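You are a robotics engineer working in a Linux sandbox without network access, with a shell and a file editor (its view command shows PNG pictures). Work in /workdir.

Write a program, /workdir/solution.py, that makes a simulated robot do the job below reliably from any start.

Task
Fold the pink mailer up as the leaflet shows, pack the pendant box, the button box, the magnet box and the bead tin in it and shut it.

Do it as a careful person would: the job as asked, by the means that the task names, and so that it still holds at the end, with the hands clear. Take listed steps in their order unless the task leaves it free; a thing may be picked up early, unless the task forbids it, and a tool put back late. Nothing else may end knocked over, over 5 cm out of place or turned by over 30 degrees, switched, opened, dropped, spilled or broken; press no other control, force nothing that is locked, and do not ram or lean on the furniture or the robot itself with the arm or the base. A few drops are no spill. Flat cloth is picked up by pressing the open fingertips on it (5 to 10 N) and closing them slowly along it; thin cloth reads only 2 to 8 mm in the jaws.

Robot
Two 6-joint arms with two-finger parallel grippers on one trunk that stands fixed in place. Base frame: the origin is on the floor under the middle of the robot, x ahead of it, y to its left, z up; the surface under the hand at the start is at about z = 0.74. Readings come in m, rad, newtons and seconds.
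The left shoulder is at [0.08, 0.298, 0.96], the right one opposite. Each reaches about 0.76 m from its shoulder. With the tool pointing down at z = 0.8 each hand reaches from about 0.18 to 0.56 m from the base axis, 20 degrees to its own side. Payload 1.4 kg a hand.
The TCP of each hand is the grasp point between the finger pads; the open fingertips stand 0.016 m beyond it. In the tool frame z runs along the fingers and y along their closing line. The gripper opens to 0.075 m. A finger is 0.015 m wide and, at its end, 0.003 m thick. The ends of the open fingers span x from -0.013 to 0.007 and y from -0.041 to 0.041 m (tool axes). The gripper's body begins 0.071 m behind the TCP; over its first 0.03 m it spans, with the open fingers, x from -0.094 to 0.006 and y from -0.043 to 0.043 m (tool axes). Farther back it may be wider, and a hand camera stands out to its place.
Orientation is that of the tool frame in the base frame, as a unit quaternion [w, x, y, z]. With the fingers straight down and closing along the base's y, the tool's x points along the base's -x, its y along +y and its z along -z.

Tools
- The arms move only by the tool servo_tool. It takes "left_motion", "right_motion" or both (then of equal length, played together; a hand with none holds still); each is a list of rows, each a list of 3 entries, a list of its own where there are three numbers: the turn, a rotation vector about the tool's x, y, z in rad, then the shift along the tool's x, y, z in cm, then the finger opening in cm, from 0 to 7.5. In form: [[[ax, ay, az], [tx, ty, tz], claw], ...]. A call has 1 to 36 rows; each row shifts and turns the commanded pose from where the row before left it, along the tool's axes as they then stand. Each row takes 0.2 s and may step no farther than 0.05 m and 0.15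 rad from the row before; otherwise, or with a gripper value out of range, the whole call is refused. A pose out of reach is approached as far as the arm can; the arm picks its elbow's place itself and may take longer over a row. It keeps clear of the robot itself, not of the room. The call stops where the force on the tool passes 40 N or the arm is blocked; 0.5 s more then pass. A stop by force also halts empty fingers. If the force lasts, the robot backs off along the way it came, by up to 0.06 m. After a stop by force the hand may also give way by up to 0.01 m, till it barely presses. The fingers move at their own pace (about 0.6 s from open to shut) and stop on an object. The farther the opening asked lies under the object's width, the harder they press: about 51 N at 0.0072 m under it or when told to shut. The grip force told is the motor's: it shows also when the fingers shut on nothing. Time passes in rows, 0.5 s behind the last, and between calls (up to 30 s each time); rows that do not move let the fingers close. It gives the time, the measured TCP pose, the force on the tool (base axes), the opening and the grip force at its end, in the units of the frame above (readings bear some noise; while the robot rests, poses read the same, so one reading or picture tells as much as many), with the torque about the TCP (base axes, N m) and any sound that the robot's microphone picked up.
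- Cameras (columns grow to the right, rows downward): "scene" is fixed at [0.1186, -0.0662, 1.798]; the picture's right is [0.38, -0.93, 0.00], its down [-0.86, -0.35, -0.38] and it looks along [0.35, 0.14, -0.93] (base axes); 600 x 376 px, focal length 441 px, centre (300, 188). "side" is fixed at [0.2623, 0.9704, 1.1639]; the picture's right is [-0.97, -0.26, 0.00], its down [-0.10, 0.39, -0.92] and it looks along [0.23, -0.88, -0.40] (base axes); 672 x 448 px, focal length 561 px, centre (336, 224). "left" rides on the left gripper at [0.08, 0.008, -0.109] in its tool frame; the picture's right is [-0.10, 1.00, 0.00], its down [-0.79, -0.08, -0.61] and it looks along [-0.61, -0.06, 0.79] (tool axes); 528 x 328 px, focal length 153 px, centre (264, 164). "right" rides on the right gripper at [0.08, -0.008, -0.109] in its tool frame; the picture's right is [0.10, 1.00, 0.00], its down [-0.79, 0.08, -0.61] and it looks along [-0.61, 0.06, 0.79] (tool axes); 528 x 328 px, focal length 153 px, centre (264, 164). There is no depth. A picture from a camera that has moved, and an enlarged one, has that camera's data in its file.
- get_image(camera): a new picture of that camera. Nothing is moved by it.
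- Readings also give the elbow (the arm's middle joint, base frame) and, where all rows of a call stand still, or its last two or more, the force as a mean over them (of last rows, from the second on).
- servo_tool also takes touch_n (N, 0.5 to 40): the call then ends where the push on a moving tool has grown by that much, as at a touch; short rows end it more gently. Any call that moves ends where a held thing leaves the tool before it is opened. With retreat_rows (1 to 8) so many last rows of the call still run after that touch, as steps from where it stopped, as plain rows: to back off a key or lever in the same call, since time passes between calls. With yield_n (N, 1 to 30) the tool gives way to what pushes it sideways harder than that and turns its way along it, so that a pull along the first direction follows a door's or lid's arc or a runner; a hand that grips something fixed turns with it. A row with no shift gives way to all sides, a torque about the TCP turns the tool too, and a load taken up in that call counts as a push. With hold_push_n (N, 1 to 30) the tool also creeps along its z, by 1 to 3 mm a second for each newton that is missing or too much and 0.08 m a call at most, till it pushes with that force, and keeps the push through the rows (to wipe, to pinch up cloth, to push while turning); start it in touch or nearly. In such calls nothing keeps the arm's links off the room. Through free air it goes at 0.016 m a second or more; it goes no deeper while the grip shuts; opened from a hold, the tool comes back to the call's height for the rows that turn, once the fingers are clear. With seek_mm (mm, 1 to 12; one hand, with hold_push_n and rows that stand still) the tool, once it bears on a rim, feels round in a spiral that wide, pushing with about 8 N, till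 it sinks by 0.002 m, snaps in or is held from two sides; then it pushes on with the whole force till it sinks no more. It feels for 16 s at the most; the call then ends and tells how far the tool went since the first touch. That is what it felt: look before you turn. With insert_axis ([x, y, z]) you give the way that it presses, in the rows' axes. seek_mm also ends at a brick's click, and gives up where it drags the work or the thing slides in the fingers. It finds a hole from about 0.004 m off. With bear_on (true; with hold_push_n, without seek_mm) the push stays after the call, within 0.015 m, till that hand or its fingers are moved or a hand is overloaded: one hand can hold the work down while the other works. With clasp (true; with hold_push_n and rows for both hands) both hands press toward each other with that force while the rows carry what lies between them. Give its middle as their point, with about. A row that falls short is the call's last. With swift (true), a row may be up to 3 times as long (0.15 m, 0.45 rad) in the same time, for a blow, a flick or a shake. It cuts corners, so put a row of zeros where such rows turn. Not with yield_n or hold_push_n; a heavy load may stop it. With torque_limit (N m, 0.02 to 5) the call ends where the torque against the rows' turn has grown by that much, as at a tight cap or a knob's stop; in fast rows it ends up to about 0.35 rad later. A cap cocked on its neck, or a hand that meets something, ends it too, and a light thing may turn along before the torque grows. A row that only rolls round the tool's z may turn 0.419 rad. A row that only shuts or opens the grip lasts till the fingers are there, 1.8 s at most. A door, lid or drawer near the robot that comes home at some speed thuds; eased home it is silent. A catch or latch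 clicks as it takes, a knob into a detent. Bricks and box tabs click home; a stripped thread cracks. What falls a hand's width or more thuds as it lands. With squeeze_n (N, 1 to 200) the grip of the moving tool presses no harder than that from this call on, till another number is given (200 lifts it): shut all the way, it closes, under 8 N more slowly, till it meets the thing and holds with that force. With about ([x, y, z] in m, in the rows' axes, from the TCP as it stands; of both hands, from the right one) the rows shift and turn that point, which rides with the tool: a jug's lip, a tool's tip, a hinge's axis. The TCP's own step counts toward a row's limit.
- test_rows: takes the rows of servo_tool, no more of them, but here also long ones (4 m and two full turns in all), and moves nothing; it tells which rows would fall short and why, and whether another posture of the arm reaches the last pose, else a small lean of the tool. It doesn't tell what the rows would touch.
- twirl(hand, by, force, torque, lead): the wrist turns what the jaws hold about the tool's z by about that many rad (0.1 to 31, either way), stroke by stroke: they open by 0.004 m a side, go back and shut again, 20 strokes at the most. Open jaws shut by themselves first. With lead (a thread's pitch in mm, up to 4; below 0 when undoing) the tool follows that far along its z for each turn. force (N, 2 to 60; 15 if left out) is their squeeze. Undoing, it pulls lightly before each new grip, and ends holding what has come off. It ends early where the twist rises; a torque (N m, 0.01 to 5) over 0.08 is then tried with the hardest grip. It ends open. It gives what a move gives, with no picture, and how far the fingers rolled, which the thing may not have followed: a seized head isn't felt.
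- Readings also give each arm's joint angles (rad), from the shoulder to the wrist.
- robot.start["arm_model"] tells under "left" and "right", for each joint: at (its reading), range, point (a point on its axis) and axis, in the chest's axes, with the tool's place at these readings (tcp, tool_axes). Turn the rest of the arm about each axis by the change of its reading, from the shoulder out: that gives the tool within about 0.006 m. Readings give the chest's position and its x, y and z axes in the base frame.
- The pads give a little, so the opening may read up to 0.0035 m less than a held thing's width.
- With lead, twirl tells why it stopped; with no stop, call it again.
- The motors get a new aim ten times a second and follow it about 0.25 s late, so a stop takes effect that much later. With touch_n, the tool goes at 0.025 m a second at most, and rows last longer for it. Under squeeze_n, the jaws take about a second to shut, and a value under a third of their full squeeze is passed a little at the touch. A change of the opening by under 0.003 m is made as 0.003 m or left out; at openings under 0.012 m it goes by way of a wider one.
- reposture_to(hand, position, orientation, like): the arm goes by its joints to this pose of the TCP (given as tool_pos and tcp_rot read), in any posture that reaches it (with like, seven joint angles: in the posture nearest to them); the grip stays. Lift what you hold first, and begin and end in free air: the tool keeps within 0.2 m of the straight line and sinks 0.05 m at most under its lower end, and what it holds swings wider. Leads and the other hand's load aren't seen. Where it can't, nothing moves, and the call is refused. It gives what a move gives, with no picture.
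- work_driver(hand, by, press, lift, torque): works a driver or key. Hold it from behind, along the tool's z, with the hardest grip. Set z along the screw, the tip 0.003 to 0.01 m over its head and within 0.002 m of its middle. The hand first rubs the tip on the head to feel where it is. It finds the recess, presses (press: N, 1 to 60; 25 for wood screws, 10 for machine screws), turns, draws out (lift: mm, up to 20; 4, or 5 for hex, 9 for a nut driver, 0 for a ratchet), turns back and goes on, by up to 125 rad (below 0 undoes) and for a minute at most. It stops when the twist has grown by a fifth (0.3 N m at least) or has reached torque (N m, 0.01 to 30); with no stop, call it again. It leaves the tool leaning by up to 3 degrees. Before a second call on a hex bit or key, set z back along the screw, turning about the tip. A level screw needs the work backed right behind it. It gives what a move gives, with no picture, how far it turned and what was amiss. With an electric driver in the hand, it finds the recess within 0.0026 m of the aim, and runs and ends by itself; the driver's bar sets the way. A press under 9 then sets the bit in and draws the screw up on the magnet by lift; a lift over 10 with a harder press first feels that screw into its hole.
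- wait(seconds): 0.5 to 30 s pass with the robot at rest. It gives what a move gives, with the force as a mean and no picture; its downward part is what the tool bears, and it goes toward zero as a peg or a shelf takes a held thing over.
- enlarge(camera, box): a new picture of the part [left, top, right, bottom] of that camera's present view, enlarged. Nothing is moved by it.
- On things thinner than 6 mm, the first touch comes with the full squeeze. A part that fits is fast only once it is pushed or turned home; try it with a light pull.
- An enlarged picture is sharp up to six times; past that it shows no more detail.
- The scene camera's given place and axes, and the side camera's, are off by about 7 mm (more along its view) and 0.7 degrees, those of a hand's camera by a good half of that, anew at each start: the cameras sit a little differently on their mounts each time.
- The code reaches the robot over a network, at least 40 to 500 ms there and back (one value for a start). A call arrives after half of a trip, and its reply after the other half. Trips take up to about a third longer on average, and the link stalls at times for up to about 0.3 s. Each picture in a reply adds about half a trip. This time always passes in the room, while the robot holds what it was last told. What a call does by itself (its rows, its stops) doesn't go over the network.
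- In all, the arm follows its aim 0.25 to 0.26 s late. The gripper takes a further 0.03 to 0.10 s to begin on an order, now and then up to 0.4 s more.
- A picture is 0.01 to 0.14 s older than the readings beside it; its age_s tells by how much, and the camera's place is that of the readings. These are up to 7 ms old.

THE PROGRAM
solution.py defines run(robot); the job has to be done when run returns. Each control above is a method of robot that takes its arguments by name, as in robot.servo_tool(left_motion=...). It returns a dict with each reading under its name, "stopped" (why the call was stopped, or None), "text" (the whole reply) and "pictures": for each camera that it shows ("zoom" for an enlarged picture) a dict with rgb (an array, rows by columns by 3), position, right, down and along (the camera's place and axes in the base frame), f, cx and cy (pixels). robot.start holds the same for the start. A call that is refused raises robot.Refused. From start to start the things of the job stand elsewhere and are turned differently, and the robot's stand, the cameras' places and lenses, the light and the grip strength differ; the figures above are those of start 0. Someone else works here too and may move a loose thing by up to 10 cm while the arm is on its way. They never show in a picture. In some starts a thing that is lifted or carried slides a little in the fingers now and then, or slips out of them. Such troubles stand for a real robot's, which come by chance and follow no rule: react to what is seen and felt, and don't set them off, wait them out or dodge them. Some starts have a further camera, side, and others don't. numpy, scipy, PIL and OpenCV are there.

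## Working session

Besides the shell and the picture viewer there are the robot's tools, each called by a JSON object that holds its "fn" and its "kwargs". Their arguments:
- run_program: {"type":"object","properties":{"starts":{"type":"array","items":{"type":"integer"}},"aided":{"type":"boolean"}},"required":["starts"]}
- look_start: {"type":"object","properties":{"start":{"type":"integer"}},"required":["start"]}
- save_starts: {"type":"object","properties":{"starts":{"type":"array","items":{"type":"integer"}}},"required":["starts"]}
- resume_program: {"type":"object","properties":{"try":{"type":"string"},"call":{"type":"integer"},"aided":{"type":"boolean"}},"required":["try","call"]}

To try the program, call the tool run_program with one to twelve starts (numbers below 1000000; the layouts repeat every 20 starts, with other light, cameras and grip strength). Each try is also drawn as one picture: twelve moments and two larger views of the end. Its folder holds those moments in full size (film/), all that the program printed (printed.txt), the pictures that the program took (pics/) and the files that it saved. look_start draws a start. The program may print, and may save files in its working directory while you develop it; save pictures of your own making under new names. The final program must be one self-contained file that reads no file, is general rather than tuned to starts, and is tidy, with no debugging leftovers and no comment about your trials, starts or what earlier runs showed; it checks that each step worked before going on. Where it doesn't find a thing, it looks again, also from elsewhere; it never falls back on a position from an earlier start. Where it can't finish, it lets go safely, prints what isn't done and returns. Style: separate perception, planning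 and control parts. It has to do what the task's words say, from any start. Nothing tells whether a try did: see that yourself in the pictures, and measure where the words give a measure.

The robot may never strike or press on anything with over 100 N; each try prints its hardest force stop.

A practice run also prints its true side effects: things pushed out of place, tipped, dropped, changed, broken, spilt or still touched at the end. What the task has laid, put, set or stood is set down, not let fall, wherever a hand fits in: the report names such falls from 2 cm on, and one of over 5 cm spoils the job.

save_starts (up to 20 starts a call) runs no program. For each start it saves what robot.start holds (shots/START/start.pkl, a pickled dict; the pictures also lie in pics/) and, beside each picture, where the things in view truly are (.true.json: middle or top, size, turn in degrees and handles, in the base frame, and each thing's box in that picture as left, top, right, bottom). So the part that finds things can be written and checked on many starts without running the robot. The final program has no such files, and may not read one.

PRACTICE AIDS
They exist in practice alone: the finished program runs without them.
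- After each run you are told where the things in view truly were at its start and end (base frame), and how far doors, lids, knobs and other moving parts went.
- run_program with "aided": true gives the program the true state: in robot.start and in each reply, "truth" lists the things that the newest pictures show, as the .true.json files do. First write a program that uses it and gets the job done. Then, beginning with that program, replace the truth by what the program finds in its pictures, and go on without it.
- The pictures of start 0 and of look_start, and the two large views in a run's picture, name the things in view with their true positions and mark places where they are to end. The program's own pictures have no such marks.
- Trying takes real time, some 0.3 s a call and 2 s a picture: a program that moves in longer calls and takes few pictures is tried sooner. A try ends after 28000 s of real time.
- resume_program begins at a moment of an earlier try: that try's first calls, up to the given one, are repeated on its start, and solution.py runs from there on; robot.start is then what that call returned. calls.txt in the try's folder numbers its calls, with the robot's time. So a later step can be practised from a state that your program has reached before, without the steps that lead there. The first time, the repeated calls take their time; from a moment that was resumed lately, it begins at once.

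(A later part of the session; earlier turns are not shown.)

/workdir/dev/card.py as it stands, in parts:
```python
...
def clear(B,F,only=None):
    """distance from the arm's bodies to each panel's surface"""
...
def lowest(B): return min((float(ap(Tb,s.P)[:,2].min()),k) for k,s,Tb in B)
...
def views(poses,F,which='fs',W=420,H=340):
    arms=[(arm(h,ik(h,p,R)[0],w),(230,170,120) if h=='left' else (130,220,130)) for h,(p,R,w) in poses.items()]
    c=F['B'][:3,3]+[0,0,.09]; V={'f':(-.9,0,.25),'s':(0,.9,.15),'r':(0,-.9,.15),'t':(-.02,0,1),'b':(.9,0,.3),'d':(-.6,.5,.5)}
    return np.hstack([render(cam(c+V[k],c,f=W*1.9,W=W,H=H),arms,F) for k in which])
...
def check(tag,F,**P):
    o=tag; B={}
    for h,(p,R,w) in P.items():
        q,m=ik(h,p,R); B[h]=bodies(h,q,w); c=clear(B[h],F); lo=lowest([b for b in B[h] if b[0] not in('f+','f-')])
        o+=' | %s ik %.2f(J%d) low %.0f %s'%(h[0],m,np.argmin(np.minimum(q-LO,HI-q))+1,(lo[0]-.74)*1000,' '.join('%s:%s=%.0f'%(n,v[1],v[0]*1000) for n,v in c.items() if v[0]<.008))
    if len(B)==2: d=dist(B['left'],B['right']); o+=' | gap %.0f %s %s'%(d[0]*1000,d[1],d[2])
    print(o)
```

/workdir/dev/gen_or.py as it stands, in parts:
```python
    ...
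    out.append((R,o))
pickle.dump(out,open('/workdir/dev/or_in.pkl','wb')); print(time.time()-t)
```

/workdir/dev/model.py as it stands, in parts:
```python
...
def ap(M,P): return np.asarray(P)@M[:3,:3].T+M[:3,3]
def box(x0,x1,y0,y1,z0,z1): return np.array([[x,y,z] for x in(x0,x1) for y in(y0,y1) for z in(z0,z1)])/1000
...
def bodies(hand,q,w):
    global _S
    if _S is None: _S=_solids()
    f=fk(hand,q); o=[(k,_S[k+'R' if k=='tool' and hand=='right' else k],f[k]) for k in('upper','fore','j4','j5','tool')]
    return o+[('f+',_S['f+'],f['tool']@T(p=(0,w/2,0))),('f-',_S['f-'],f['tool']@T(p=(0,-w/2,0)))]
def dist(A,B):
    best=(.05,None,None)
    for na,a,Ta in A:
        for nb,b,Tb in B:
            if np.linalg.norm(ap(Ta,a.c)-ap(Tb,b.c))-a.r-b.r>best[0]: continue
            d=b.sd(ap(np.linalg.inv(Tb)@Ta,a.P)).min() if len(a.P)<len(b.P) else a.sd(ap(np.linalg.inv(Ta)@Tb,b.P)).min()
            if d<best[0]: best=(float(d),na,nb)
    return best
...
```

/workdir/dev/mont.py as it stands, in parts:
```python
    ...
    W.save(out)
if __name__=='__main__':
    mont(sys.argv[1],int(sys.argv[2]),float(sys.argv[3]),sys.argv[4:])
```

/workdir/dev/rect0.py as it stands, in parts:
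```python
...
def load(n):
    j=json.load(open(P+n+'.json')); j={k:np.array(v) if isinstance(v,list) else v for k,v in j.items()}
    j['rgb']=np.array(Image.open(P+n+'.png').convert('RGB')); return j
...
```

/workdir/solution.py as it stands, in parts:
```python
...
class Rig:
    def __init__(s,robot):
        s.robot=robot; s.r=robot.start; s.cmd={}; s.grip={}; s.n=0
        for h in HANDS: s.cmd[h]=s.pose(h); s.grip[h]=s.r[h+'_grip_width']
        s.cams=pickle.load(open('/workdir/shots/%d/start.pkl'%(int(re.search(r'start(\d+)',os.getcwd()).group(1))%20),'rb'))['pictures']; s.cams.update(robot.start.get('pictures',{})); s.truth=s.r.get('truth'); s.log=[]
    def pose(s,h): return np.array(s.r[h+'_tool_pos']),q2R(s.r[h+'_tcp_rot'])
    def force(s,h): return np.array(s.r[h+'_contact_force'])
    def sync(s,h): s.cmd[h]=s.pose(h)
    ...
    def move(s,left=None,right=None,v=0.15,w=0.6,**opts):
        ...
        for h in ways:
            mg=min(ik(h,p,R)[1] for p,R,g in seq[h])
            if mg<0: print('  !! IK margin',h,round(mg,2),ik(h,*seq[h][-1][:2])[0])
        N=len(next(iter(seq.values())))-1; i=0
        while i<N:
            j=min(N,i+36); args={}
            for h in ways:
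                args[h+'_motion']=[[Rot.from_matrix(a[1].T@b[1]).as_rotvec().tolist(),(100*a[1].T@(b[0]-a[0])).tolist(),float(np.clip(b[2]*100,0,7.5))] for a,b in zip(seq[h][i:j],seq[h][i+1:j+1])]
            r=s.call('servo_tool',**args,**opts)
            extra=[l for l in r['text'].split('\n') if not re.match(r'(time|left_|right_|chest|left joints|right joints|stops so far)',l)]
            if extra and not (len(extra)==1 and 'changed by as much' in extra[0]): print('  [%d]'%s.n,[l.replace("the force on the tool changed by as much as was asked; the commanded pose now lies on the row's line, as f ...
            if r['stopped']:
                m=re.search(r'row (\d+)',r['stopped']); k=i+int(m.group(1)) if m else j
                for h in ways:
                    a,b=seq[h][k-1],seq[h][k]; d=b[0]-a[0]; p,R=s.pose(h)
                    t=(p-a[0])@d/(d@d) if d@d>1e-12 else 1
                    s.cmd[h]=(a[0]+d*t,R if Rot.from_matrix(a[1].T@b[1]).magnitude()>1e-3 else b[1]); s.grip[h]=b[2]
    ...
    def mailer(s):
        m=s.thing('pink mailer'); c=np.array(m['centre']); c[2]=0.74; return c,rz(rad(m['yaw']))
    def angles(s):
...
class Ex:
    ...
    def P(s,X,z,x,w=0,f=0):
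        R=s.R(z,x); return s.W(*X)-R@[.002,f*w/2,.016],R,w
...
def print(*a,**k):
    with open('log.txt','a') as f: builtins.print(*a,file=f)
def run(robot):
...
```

View /workdir/pics/m.png

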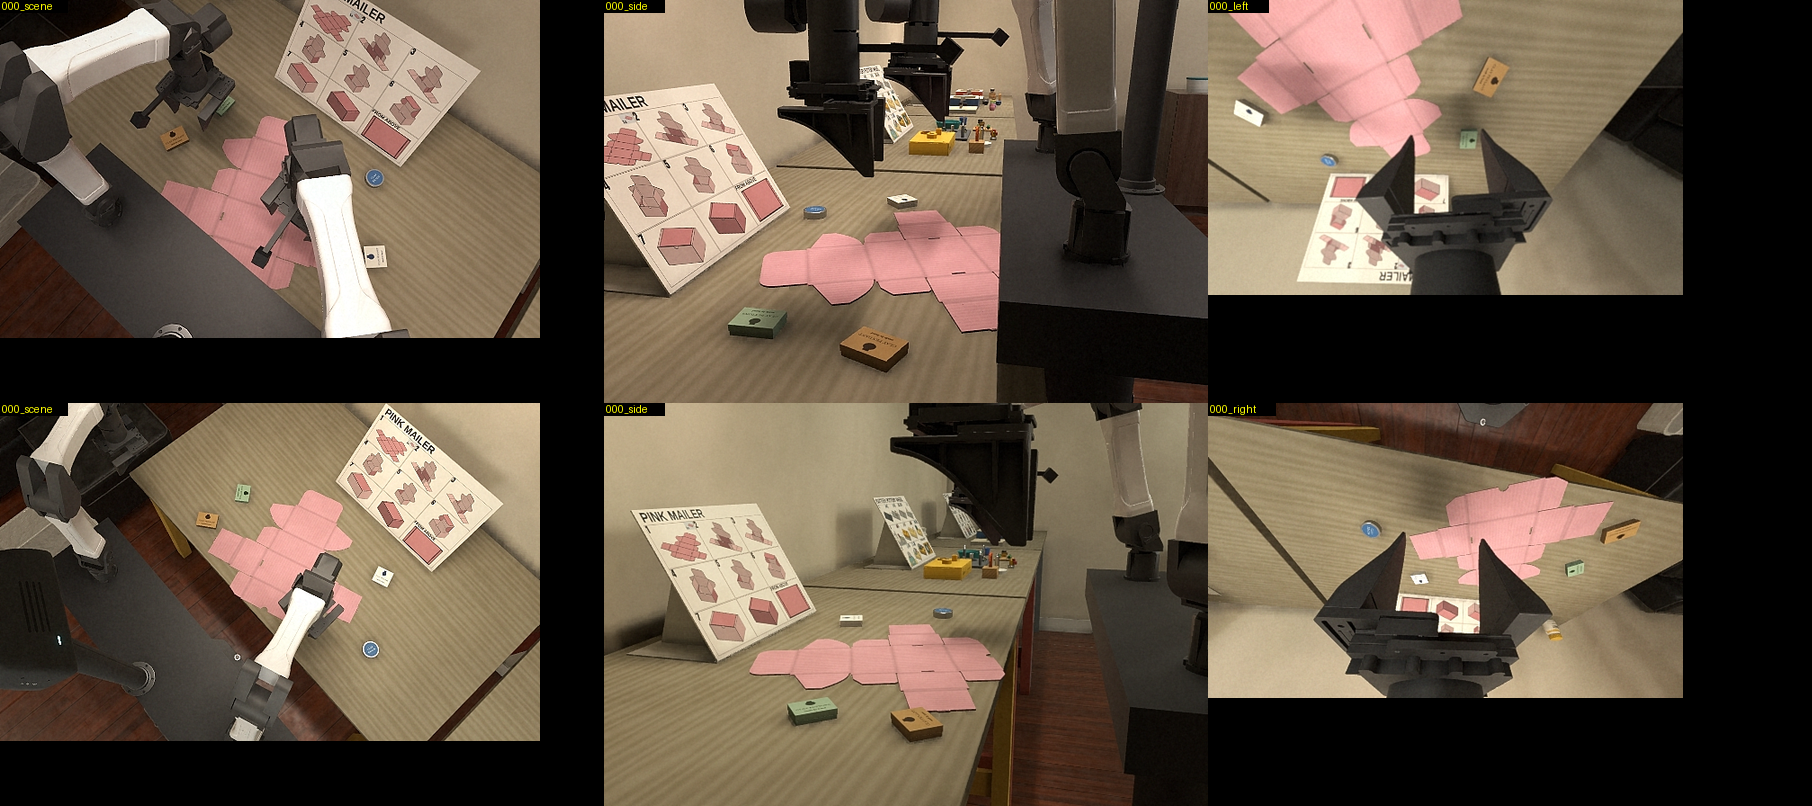

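```bash
mkdir -p /workdir/src; cd /workdir; cat > src/00_head.py <<'E'
"""Fold the pink mailer, pack the four small things in it and shut it."""
import re
from collections import namedtuple

import cv2
import numpy as np
from scipy import ndimage, optimize
from scipy.spatial.transform import Rotation

E
cat > src/10_geometry.py <<'E'

# ----------------------------------------------------------------------------
# Geometry. Lengths are in mm and angles in degrees; only class Arms and class
# View deal in the robot's own units.
# ----------------------------------------------------------------------------

HANDS = ("left", "right")
SIDE = {"left": -1, "right": 1}  # the hand's side along the mailer's x
OTHER = {"left": "right", "right": "left"}
UP = np.array([0.0, 0.0, 1.0])

Pose = namedtuple("Pose", "p R w")  # TCP, tool axes (columns), finger opening


class Failure(Exception):
    """A step that could not be done."""


def vec(*values):
    return np.array(values, float)


def unit(v):
    return np.asarray(v, float) / np.linalg.norm(v)


def sin(a):
    return np.sin(np.radians(a))


def cos(a):
    return np.cos(np.radians(a))


def tan(a):
    return np.tan(np.radians(a))


def wrap(a, period=360):
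    return (a + period / 2) % period - period / 2


def turn(rotvec):
    return Rotation.from_rotvec(np.radians(rotvec)).as_matrix()


def turn_between(Ra, Rb):
    """The rotation vector, in the axes Ra, that takes Ra to Rb."""
    return np.degrees(Rotation.from_matrix(Ra.T @ Rb).as_rotvec())


def axes(z, x):
    """A frame with this z, and its x as near to the given one as may be."""
    z = unit(z)
    x = unit(x - z * (z @ x))
    return np.c_[x, np.cross(z, x), z]


def rigid(R=np.eye(3), p=(0, 0, 0)):
    T = np.eye(4)
    T[:3, :3], T[:3, 3] = R, p
    return T


def apply(T, points):
    return np.asarray(points, float) @ T[:3, :3].T + T[:3, 3]


def between(a, b, share):
    """The pose this share of the way from a to b."""
    return Pose(a.p + share * (b.p - a.p), a.R @ turn(share * turn_between(a.R, b.R)), b.w)


def shifted(pose, by, w=None):
    return Pose(pose.p + by, pose.R, pose.w if w is None else w)


# ---- the arms

FINGERTIP = vec(2, 0, 16)  # in tool axes, fingers shut
WRIST = vec(44, 0, 166.3)  # from the wrist's centre to the TCP, in tool axes
TOOL_DOWN = np.diag([-1.0, 1.0, -1.0])
JOINT_LOW = vec(-147.8, -88, 2, -88, -88, -118)
JOINT_HIGH = vec(147.8, 118, 175, 88, 88, 118)


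def shoulder(hand):
    return vec(60, -300 * SIDE[hand], 960)


def joints_for(hand, pose):
    """The joint angles of a pose, and how far (degrees) they are from a limit."""
    wrist = pose.p - pose.R @ WRIST - shoulder(hand)
    base = np.degrees(np.arctan2(wrist[1], wrist[0]))
    local = turn(-base * UP) @ pose.R @ TOOL_DOWN
    pitch, swing, roll = Rotation.from_matrix(local).as_euler("YXZ", degrees=True)
    out = np.hypot(wrist[0], wrist[1]) - 20 + 74 * sin(pitch)
    up = wrist[2] + 74 * cos(pitch)
    upper, fore, span = 264, np.hypot(245, 60), np.hypot(out, up)
    bend = np.degrees(np.arccos(np.clip((span**2 - upper**2 - fore**2) / (2 * upper * fore), -1, 1)))
    lift = np.degrees(np.arctan2(out, up) - np.arctan2(fore * sin(bend), upper + fore * cos(bend)))
    elbow = bend + np.degrees(np.arctan2(60, 245))
    q = vec(base, lift, elbow, pitch - lift - elbow + 180, swing, roll)
    return q, min((q - JOINT_LOW).min(), (JOINT_HIGH - q).min(), (upper + fore - span) / 2)


def fingertip(pose, finger=0):
    """The tip of finger +1 or -1 (by the tool's y), or the middle between them."""
    return pose.p + pose.R @ (FINGERTIP + vec(0, finger * pose.w / 2, 0))


# ---- the mailer. Its frame: x along the front wall, y toward the lid, z up.

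BOARD = 3.0
FRONT, RIM, SIDE_FOLD, EAR_FOLD, WING_FOLD = 51.5, 128.8, 83.2, 79.8, 72.0
TUCK_FOLD, TOP_FOLD, INNER_FOLD, INNER_EDGE = 228.0, 160.3, 167.1, 241.5
WALL = RIM - FRONT

Panel = namedtuple("Panel", "parent fold outward outline")


def make_panels():
    """Each panel's parent, a point of its fold, the way it extends, and its outline when flat."""
    def mirrored(points, sx=1, sy=1):
        return np.array(points, float) * (sx, sy)

    def about_x(half):
        return np.r_[mirrored(half), mirrored(half, sx=-1)[::-1]]

    def about_y(half):
        return np.r_[mirrored(half), mirrored(half, sy=-1)[::-1]]

    ear = [(80, 55), (123, 55), (127, 59), (127, 110.5), (103, 125), (80, 127)]
    wing = [(72, 223.5), (140, 198.5), (140, 174.5), (127, 160), (116.5, 150), (98, 138.5), (82, 133), (72, 131.5)]
    tuck = [(67.5, TUCK_FOLD), (67.5, 281), (66, 289), (61.6, 295), (55, 299.5), (47.5, 301)]
    panels = {
        "base": Panel(None, None, None, about_x([(SIDE_FOLD, -FRONT), (SIDE_FOLD, FRONT)])),
        "front": Panel("base", (0, -FRONT), (0, -1), about_x([(80.5, -FRONT), (80.5, -RIM)])),
        "back": Panel("base", (0, FRONT), (0, 1), about_x([(80.5, FRONT), (80.5, RIM)])),
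        "lid": Panel("back", (0, RIM), (0, 1), about_x([(72.7, RIM), (72.7, TUCK_FOLD)])),
        "tuck": Panel("lid", (0, TUCK_FOLD), (0, 1), about_x(tuck)),
    }
    for hand, s in SIDE.items():
        for name, parent, fold, outline in (
                ("front ear", "front", EAR_FOLD, mirrored(ear, sy=-1)),
                ("back ear", "back", EAR_FOLD, ear),
                ("wing", "lid", WING_FOLD, wing),
                ("outer", "base", SIDE_FOLD, about_y([(SIDE_FOLD, 53), (TOP_FOLD, 53)])),
                ("top", hand + " outer", TOP_FOLD, about_y([(TOP_FOLD, 53), (INNER_FOLD, 49)])),
                ("inner", hand + " top", INNER_FOLD, about_y([(INNER_FOLD, 48.7), (INNER_EDGE, 46)]))):
            panels[f"{hand} {name}"] = Panel(parent, (s * fold, 0), (s, 0), mirrored(outline, sx=s))
    return panels


PANELS = make_panels()


class Mailer:
    """Where the mailer lies and how far each of its panels is folded."""

    def __init__(self, origin, yaw, folds=None):
        self.origin, self.yaw = vec(*origin), float(yaw)
        self.folds = {name: 0.0 for name in PANELS if name != "base"}
        self.folds.update(folds or {})

    def copy(self):
        return Mailer(self.origin, self.yaw, self.folds)

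    def frame(self):
        return rigid(turn(self.yaw * UP), self.origin)

    def world(self, point):
        return apply(self.frame(), point)

    def direction(self, v):
        return turn(self.yaw * UP) @ np.asarray(v, float)

    def local(self, point):
        return (np.asarray(point, float) - self.origin) @ turn(self.yaw * UP)

    def panel_frames(self):
        """For each panel, the transform from the flat blank's frame to the world."""
        frames = {"base": self.frame()}
        for name, (parent, fold, outward, _) in PANELS.items():
            if parent:
                R = turn(vec(outward[1], -outward[0], 0) * self.folds[name])
                pivot = vec(*fold, BOARD / 2)
                frames[name] = frames[parent] @ rigid(R, pivot - R @ pivot)
        return frames

    def tool(self, tip, pointing, camera, w=0.0, finger=0):
        """The pose with a fingertip at tip, given like both directions in the mailer's frame."""
        R = axes(self.direction(pointing), self.direction(camera))
        return Pose(self.world(tip) - R @ (FINGERTIP + vec(0, finger * w / 2, 0)), R, float(w))

E
cat > src/40_arms.py <<'E'

# ----------------------------------------------------------------------------
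# Control
# ----------------------------------------------------------------------------

ROW_TIME, ROW_SHIFT, ROW_TURN, CALL_ROWS = 0.2, 49.0, 8.4, 36


class Arms:
    """Moves the hands through poses, and keeps track of what they were last told."""

    def __init__(self, robot):
        self.robot, self.reading = robot, robot.start
        self.aim = {hand: self.pose(hand) for hand in HANDS}

    def call(self, name, **arguments):
        reply = getattr(self.robot, name)(**arguments)
        if "left_tool_pos" in reply:
            self.reading = reply
        return reply

    def pose(self, hand):
        w, x, y, z = self.reading[hand + "_tcp_rot"]
        return Pose(1000 * vec(*self.reading[hand + "_tool_pos"]), Rotation.from_quat([x, y, z, w]).as_matrix(),
                    1000 * self.reading[hand + "_grip_width"])

    def force(self, hand):
        return vec(*self.reading[hand + "_contact_force"])

    def lag(self, hand):
        """From where the fingertip is to where it was told to be."""
        aim = self.aim[hand]
        return fingertip(aim) - fingertip(self.pose(hand))

    def wait(self, seconds):
        self.call("wait", seconds=seconds)

    def move(self, ways, speed=200.0, spin=40.0, **options):
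        """Takes each hand through its list of poses, in step. Gives the reason of a stop, or None."""
        rows = {hand: [self.aim[hand]] for hand in ways}
        for i in range(max(map(len, ways.values()))):
            legs = {hand: (rows[hand][-1], way[min(i, len(way) - 1)]) for hand, way in ways.items()}
            count = max(max(np.linalg.norm(b.p - a.p) / min(speed * ROW_TIME, ROW_SHIFT),
                            np.linalg.norm(turn_between(a.R, b.R)) / min(spin * ROW_TIME, ROW_TURN))
                        for a, b in legs.values())
            count = max(1, int(np.ceil(count - 1e-6)))
            for hand, (a, b) in legs.items():
                rows[hand] += [between(a, b, (k + 1) / count) for k in range(count)]
        for first in range(0, len(rows[hand]) - 1, CALL_ROWS):
            stopped = self.play({hand: poses[first:first + CALL_ROWS + 1] for hand, poses in rows.items()}, options)
            if stopped:
                return stopped
        return None

    def play(self, rows, options):
        motions = {hand + "_motion": [[np.radians(turn_between(a.R, b.R)).tolist(), (a.R.T @ (b.p - a.p) / 10).tolist(),
                                       float(np.clip(b.w / 10, 0, 7.5))] for a, b in zip(poses, poses[1:])]
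                   for hand, poses in rows.items()}
        reply = self.call("servo_tool", **motions, **options)
        stopped = reply["stopped"]
        row = re.search(r"row (\d+)", stopped or "")
        for hand, poses in rows.items():
            last = min(int(row.group(1)), len(poses) - 1) if row else len(poses) - 1
            a, b, now = poses[last - 1], poses[last], self.pose(hand)
            step = b.p - a.p
            if "now the measured one" in (stopped or "") or hand + " hand out of reach" in reply["text"]:
                self.aim[hand] = now._replace(w=b.w)
            elif stopped and step @ step > 1e-6:
                self.aim[hand] = b._replace(p=a.p + step * ((now.p - a.p) @ step) / (step @ step))
            else:
                self.aim[hand] = b
        return stopped

    def go(self, hand, *poses, **options):
        return self.move({hand: list(poses)}, **options)

    def shift(self, hand, by, w=None, **options):
        return self.go(hand, shifted(self.aim[hand], by, w), **options)

    def touch_down(self, hand, depth=25.0, force=4.0):
        """Lowers the hand till it touches. True if it did."""
        return self.shift(hand, -depth * UP, touch_n=force) is not None

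E
cat > dev/devx.py <<'E'

# ---- development aids
import os, sys, glob, pickle, builtins, time
np.set_printoptions(precision=1,suppress=True,linewidth=220)
def log(*a):
    if os.environ.get('DRY'): builtins.print(*a); return
    with open('log.txt','a') as f: builtins.print(*a,file=f)
def startno():
    m=re.search(r'start(\d+)',os.getcwd()); return int(m.group(1)) if m else int(os.environ.get('START',16))
TN={'front wall':'front','back wall':'back','lid':'lid','tuck flap':'tuck'}
for _h in HANDS: TN.update({_h+' front ear':_h+' front ear',_h+' back ear':_h+' back ear',_h+' lid wing':_h+' wing',_h+' outer wall':_h+' outer',_h+' wall top':_h+' top',_h+' inner wall':_h+' inner'})
def short(n): return {'front':'FW','back':'BW','lid':'LID','tuck':'TK'}.get(n) or ''.join(w[0] for w in n.split()).upper()
class Spy:
    """wraps the robot: keeps truth, counts calls, records"""
    def __init__(s,robot):
        s.r=robot; s.start=robot.start; s.Refused=robot.Refused; s.n=0; s.things={}; s.fresh={}; s.rec=[]; s.note(robot.start); s.last=robot.start
    def note(s,r):
        if r.get('truth'):
            s.fresh={t['name']:t for t in r['truth']}; s.things.update(s.fresh)
    def folds(s,fresh=True): return {TN[n[12:]]:t['now'] for n,t in (s.fresh if fresh else s.things).items() if 'now' in t and n[12:] in TN}
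    def __getattr__(s,name):
        def f(**k):
            r=getattr(s.r,name)(**k); s.n+=1; s.note(r)
            if 'time' in r: s.last=r
            extra=[l for l in r['text'].split('\n') if l and not re.match(r'(time|left_|right_|chest|left joints|right joints|stops so far|picture|camera)',l) and 'changed by as much' not in l]
            if extra and name not in('get_image','enlarge'): log('   [%d]'%s.n,' / '.join(extra)[:260])
            return r
        return f
def say(job,tag,*hands):
    s=job.arms.robot; a=job.arms; o='%d t%.0f %s'%(s.n,a.reading['time'],tag); b=job.box; M=b.frame()[:3,:3]
    for h in hands:
        f=0
        if isinstance(h,tuple): h,f=h
        p=a.pose(h); o+=' |%s %s lag%s F%s'%(h[0],np.round(b.local(fingertip(p,f))).astype(int),np.round(a.lag(h)@M).astype(int),np.round(a.force(h)@M).astype(int))+(' w%.0f'%p.w if p.w>2 else '')
    m=s.fresh.get('pink mailer')
    if m:
        d=np.round(b.local(np.array(m['centre'])*1000))[:2].astype(int); dy=wrap(m['yaw']-b.yaw)
        if np.abs(d).max()>1 or abs(dy)>.6 or m['tilt']: o+=' |box %s %+.0f t%s'%(d,dy,m['tilt'])
    seen=s.__dict__.setdefault('said',{}); ch={n:v for n,v in s.folds().items() if abs(v-seen.get(n,0))>1.5}; seen.update(ch)
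    log(o,'|',' '.join('%s=%.0f'%(short(n),v) for n,v in ch.items()))
def snap(job,X=(0,0,50),size=450,cam='side'):
    s=job.arms.robot
    if os.environ.get('DRY'): return s.snap(job)
    if 'cams' not in s.__dict__: s.cams=dict(s.start['pictures'])
    if cam not in s.cams or cam in HANDS: 
        try: s.cams[cam]=s.get_image(camera=cam)['pictures'][cam]
        except s.Refused: return snap(job,X,size,'scene')
        if cam in HANDS: return
    p=s.cams[cam]; d=job.box.world(X)/1000-p['position']; z=d@p['along']; H,W=p['rgb'].shape[:2]
    u=np.array([p['cx']+p['f']*(d@p['right'])/z,p['cy']+p['f']*(d@p['down'])/z]); hh=min(H/2,size/2000*p['f']/z); hw=hh*W/H
    u=np.clip(u,[hw,hh],[W-hw,H-hh]); s.enlarge(camera=cam,box=[int(u[0]-hw),int(u[1]-hh),int(u[0]+hw),int(u[1]+hh)])
def checkpoint(job,tag):
    s=job.arms.robot
    if os.environ.get('DRY'): log('== ',tag); return
    st=dict(tag=tag,n=s.n,time=job.arms.reading['time'],aim={h:tuple(v) for h,v in job.arms.aim.items()},box=(job.box.origin,job.box.yaw,job.box.folds),things=s.things,said=s.__dict__.get('said',{}),
            cams={k:v for k,v in s.__dict__.get('cams',s.start['pictures']).items() if k in('side','scene')},extra=job.save())
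    pickle.dump(st,open('ck_%03d_%s.pkl'%(s.n,tag),'wb')); log('== checkpoint',tag,'call',s.n,'t%.0f'%st['time'])
def restore(job):
    s=job.arms.robot; t=s.start['time']
    if t<1: return None
    best=None
    for f in sorted(glob.glob('/workdir/runs/*_start%d/ck_*.pkl'%startno()),reverse=True):
        st=pickle.load(open(f,'rb'))
        if best is None or abs(st['time']-t)<abs(best['time']-t)-1e-6: best=st
    st=best; assert abs(st['time']-t)<3,(st['time'],t)
    job.arms.aim={h:Pose(*v) for h,v in st['aim'].items()}; job.box=Mailer(*st['box']); s.things={**st['things'],**s.things}; s.said=st['said']; s.cams=st['cams']; s.n=st['n']; job.load(st['extra'])
    log('resumed at',st['tag'],st['n']); return st['tag']
class TruthEyes:
    def __init__(s,arms): s.arms=arms; s.spy=arms.robot
    def first(s):
        m=s.spy.things['pink mailer']; return Mailer((m['centre'][0]*1000,m['centre'][1]*1000,740),m['yaw'])
    def update(s,box,names=()):
        if os.environ.get('DRY'): return
        s.spy.get_image(camera='scene')
        m=s.spy.fresh.get('pink mailer')
        if m: box.origin[:2]=np.array(m['centre'][:2])*1000; box.yaw=m['yaw']
        f=s.spy.folds(); box.folds.update(f)
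        log('   look',box.origin[:2],box.yaw,' '.join('%s=%.0f'%(short(n),v) for n,v in f.items() if abs(v)>1.5),'unseen:',[short(n) for n in names if n not in f] or '')
E
cat > dev/dry.py <<'E'
"""dry.py x y yaw [from] : runs solution.py on an ideal robot and reports reach / clearance problems"""
import os,sys; os.environ['DRY']='1'
sys.path[:0]=['/workdir','/workdir/dev']
import numpy as np, cv2, builtins
import card as C, model as M, solution as S
from scipy.spatial.transform import Rotation as Rot
KEY={'front':'FW','back':'BW','lid':'L','tuck':'TF'}
for h in S.HANDS:
    k=h[0].upper(); KEY.update({h+' front ear':k+'FE',h+' back ear':k+'BE',h+' wing':k+'LW',h+' outer':k+'OW',h+' top':k+'WT',h+' inner':k+'IW'})
def F_of(box):
    T0=box.frame().copy(); T0[:3,3]/=1000
    return C.frames({KEY[n]:v for n,v in box.folds.items()},T0)
def report(P,box,skip=()):
    out={}; B={}; F=F_of(box)
    for h,p in P.items():
        q,m=S.joints_for(h,p); B[h]=M.bodies(h,np.radians(q),p.w/1000)
        out[h[0]+' ik']=(m-6,'%.0f J%d'%(m,np.argmin(np.minimum(q-S.JOINT_LOW,S.JOINT_HIGH-q))+1))
        lo=C.lowest([b for b in B[h] if b[0] not in('f+','f-')]); out[h[0]+' low']=((lo[0]-.74)*1000-25,'%.0f %s'%((lo[0]-.74)*1000,lo[1]))
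        pts=np.vstack([M.ap(T,s.P) for k,s,T in B[h] if k not in('upper',)]); d=np.maximum(pts[:,0]-.13,np.maximum(.80-pts[:,2],pts[:,2]-.87)).min()*1000
        out[h[0]+' stand']=(d-12,'%.0f'%d)
        for n,v in C.clear(B[h],F).items():
            if n in skip or (v[1] in('f+','f-') and np.abs(F[n][2,2])>.99): continue
            out['%s %s'%(h[0],n)]=(v[0]*1000-5,'%.0f %s'%(v[0]*1000,v[1]))
    d=M.dist(B['left'],B['right']); out['gap']=(d[0]*1000-15,'%.0f %s %s'%(d[0]*1000,d[1],d[2]))
    return out
class Fake:
    class Refused(Exception): pass
    def __init__(s,x,y,yaw):
        s.P={'left':S.Pose(S.vec(290,269,951),S.TOOL_DOWN,75.),'right':S.Pose(S.vec(303,-385,950),S.TOOL_DOWN,75.)}; s.t=0; s.job=None; s.shots=[]; s.on=True
        s.start=s.reply(); s.start['truth']=[dict(name='pink mailer',centre=[x,y,.741],yaw=yaw,tilt=0)]; s.start['pictures']={}
    def reply(s,stopped=None):
        r=dict(time=s.t,text='',stopped=stopped)
        for h,p in s.P.items():
            x,y,z,w=Rot.from_matrix(p.R).as_quat(); low=min(S.fingertip(p,f)[2] for f in(1,-1))
            r.update({h+'_tool_pos':(p.p+S.UP*max(0,740-low))/1000,h+'_tcp_rot':[w,x,y,z],h+'_grip_width':p.w/1000,h+'_contact_force':[0,0,0]})
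        return r
    def wait(s,seconds): s.t+=seconds; return s.reply()
    def real(s): return {h:p._replace(p=p.p+S.UP*max(0,740-min(S.fingertip(p,f)[2] for f in(1,-1)))) for h,p in s.P.items()}
    def servo_tool(s,left_motion=None,right_motion=None,touch_n=None,**k):
        mo={h:m for h,m in(('left',left_motion),('right',right_motion)) if m}; n=len(next(iter(mo.values()))); worst={}; stopped=None; s.t+=.8
        for i in range(n):
            s.t+=.2
            for h,m in mo.items():
                p=s.P[h]; p=S.Pose(p.p+p.R@np.array(m[i][1])*10,p.R@S.turn(np.degrees(m[i][0])),m[i][2]*10)
                low=min(S.fingertip(p,f)[2] for f in(1,-1))
                if touch_n and low<741.5: p=p._replace(p=p.p+S.UP*(741.5-low)); stopped='row %d'%(i+1)
                s.P[h]=p
            if s.on and (i%2==1 or i==n-1 or stopped):
                for key,v in report(s.real(),s.job.box,s.job.__dict__.get('moving',())).items():
                    if v[0]<0 and v[0]<worst.get(key,(0,))[0]: worst[key]=(v[0],v[1]+'@%d/%d'%(i+1,n))
            if stopped: break
        if worst:
            f=sys._getframe()
            while f and (f.f_code.co_name in('servo_tool','f','call','play','move','go','shift','touch_down')): f=f.f_back
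            builtins.print('  !%s:%d'%(f.f_code.co_name,f.f_lineno),'; '.join('%s %s'%(k,v[1]) for k,v in worst.items()))
        return s.reply(stopped)
    def snap(s,job):
        if s.on: s.shots.append(({h:(p.p/1000,p.R,p.w/1000) for h,p in s.real().items()},F_of(job.box)))
if __name__=='__main__':
    x,y,yaw=map(float,sys.argv[1:4]); r=Fake(x,y,yaw); only=sys.argv[4].split(',') if len(sys.argv)>4 else None
    S.say=lambda *a:None; S.snap=lambda job,*a,**k:r.snap(job)
    def ck(job,tag):
        r.on=only is None or tag in only
        if r.on: builtins.print('==',tag,'t%.0f'%r.t)
    S.checkpoint=ck
    init=S.Job.__init__
    def new(self,*a): init(self,*a); r.job=self
    S.Job.__init__=new
    S.run(r); builtins.print('time',round(r.t))
    if len(sys.argv)>5:
        im=[C.views(P,F,sys.argv[5],W=330,H=270) for P,F in r.shots]; k=max(1,4//len(sys.argv[5]))
        im+=[im[0]*0]*(-len(im)%k); cv2.imwrite('/workdir/pics/m.png',np.vstack([np.hstack(im[i:i+k]) for i in range(0,len(im),k)]))
E
cat > dev/mk.sh <<'E'
#!/bin/bash
# mk.sh [main] -> solution.py (development build)
cd /workdir; cat src/[0-8]*.py dev/devx.py ${1:-dev/main.py} > solution.py; python3 -m py_compile solution.py
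E
```

```text
(no output)
```

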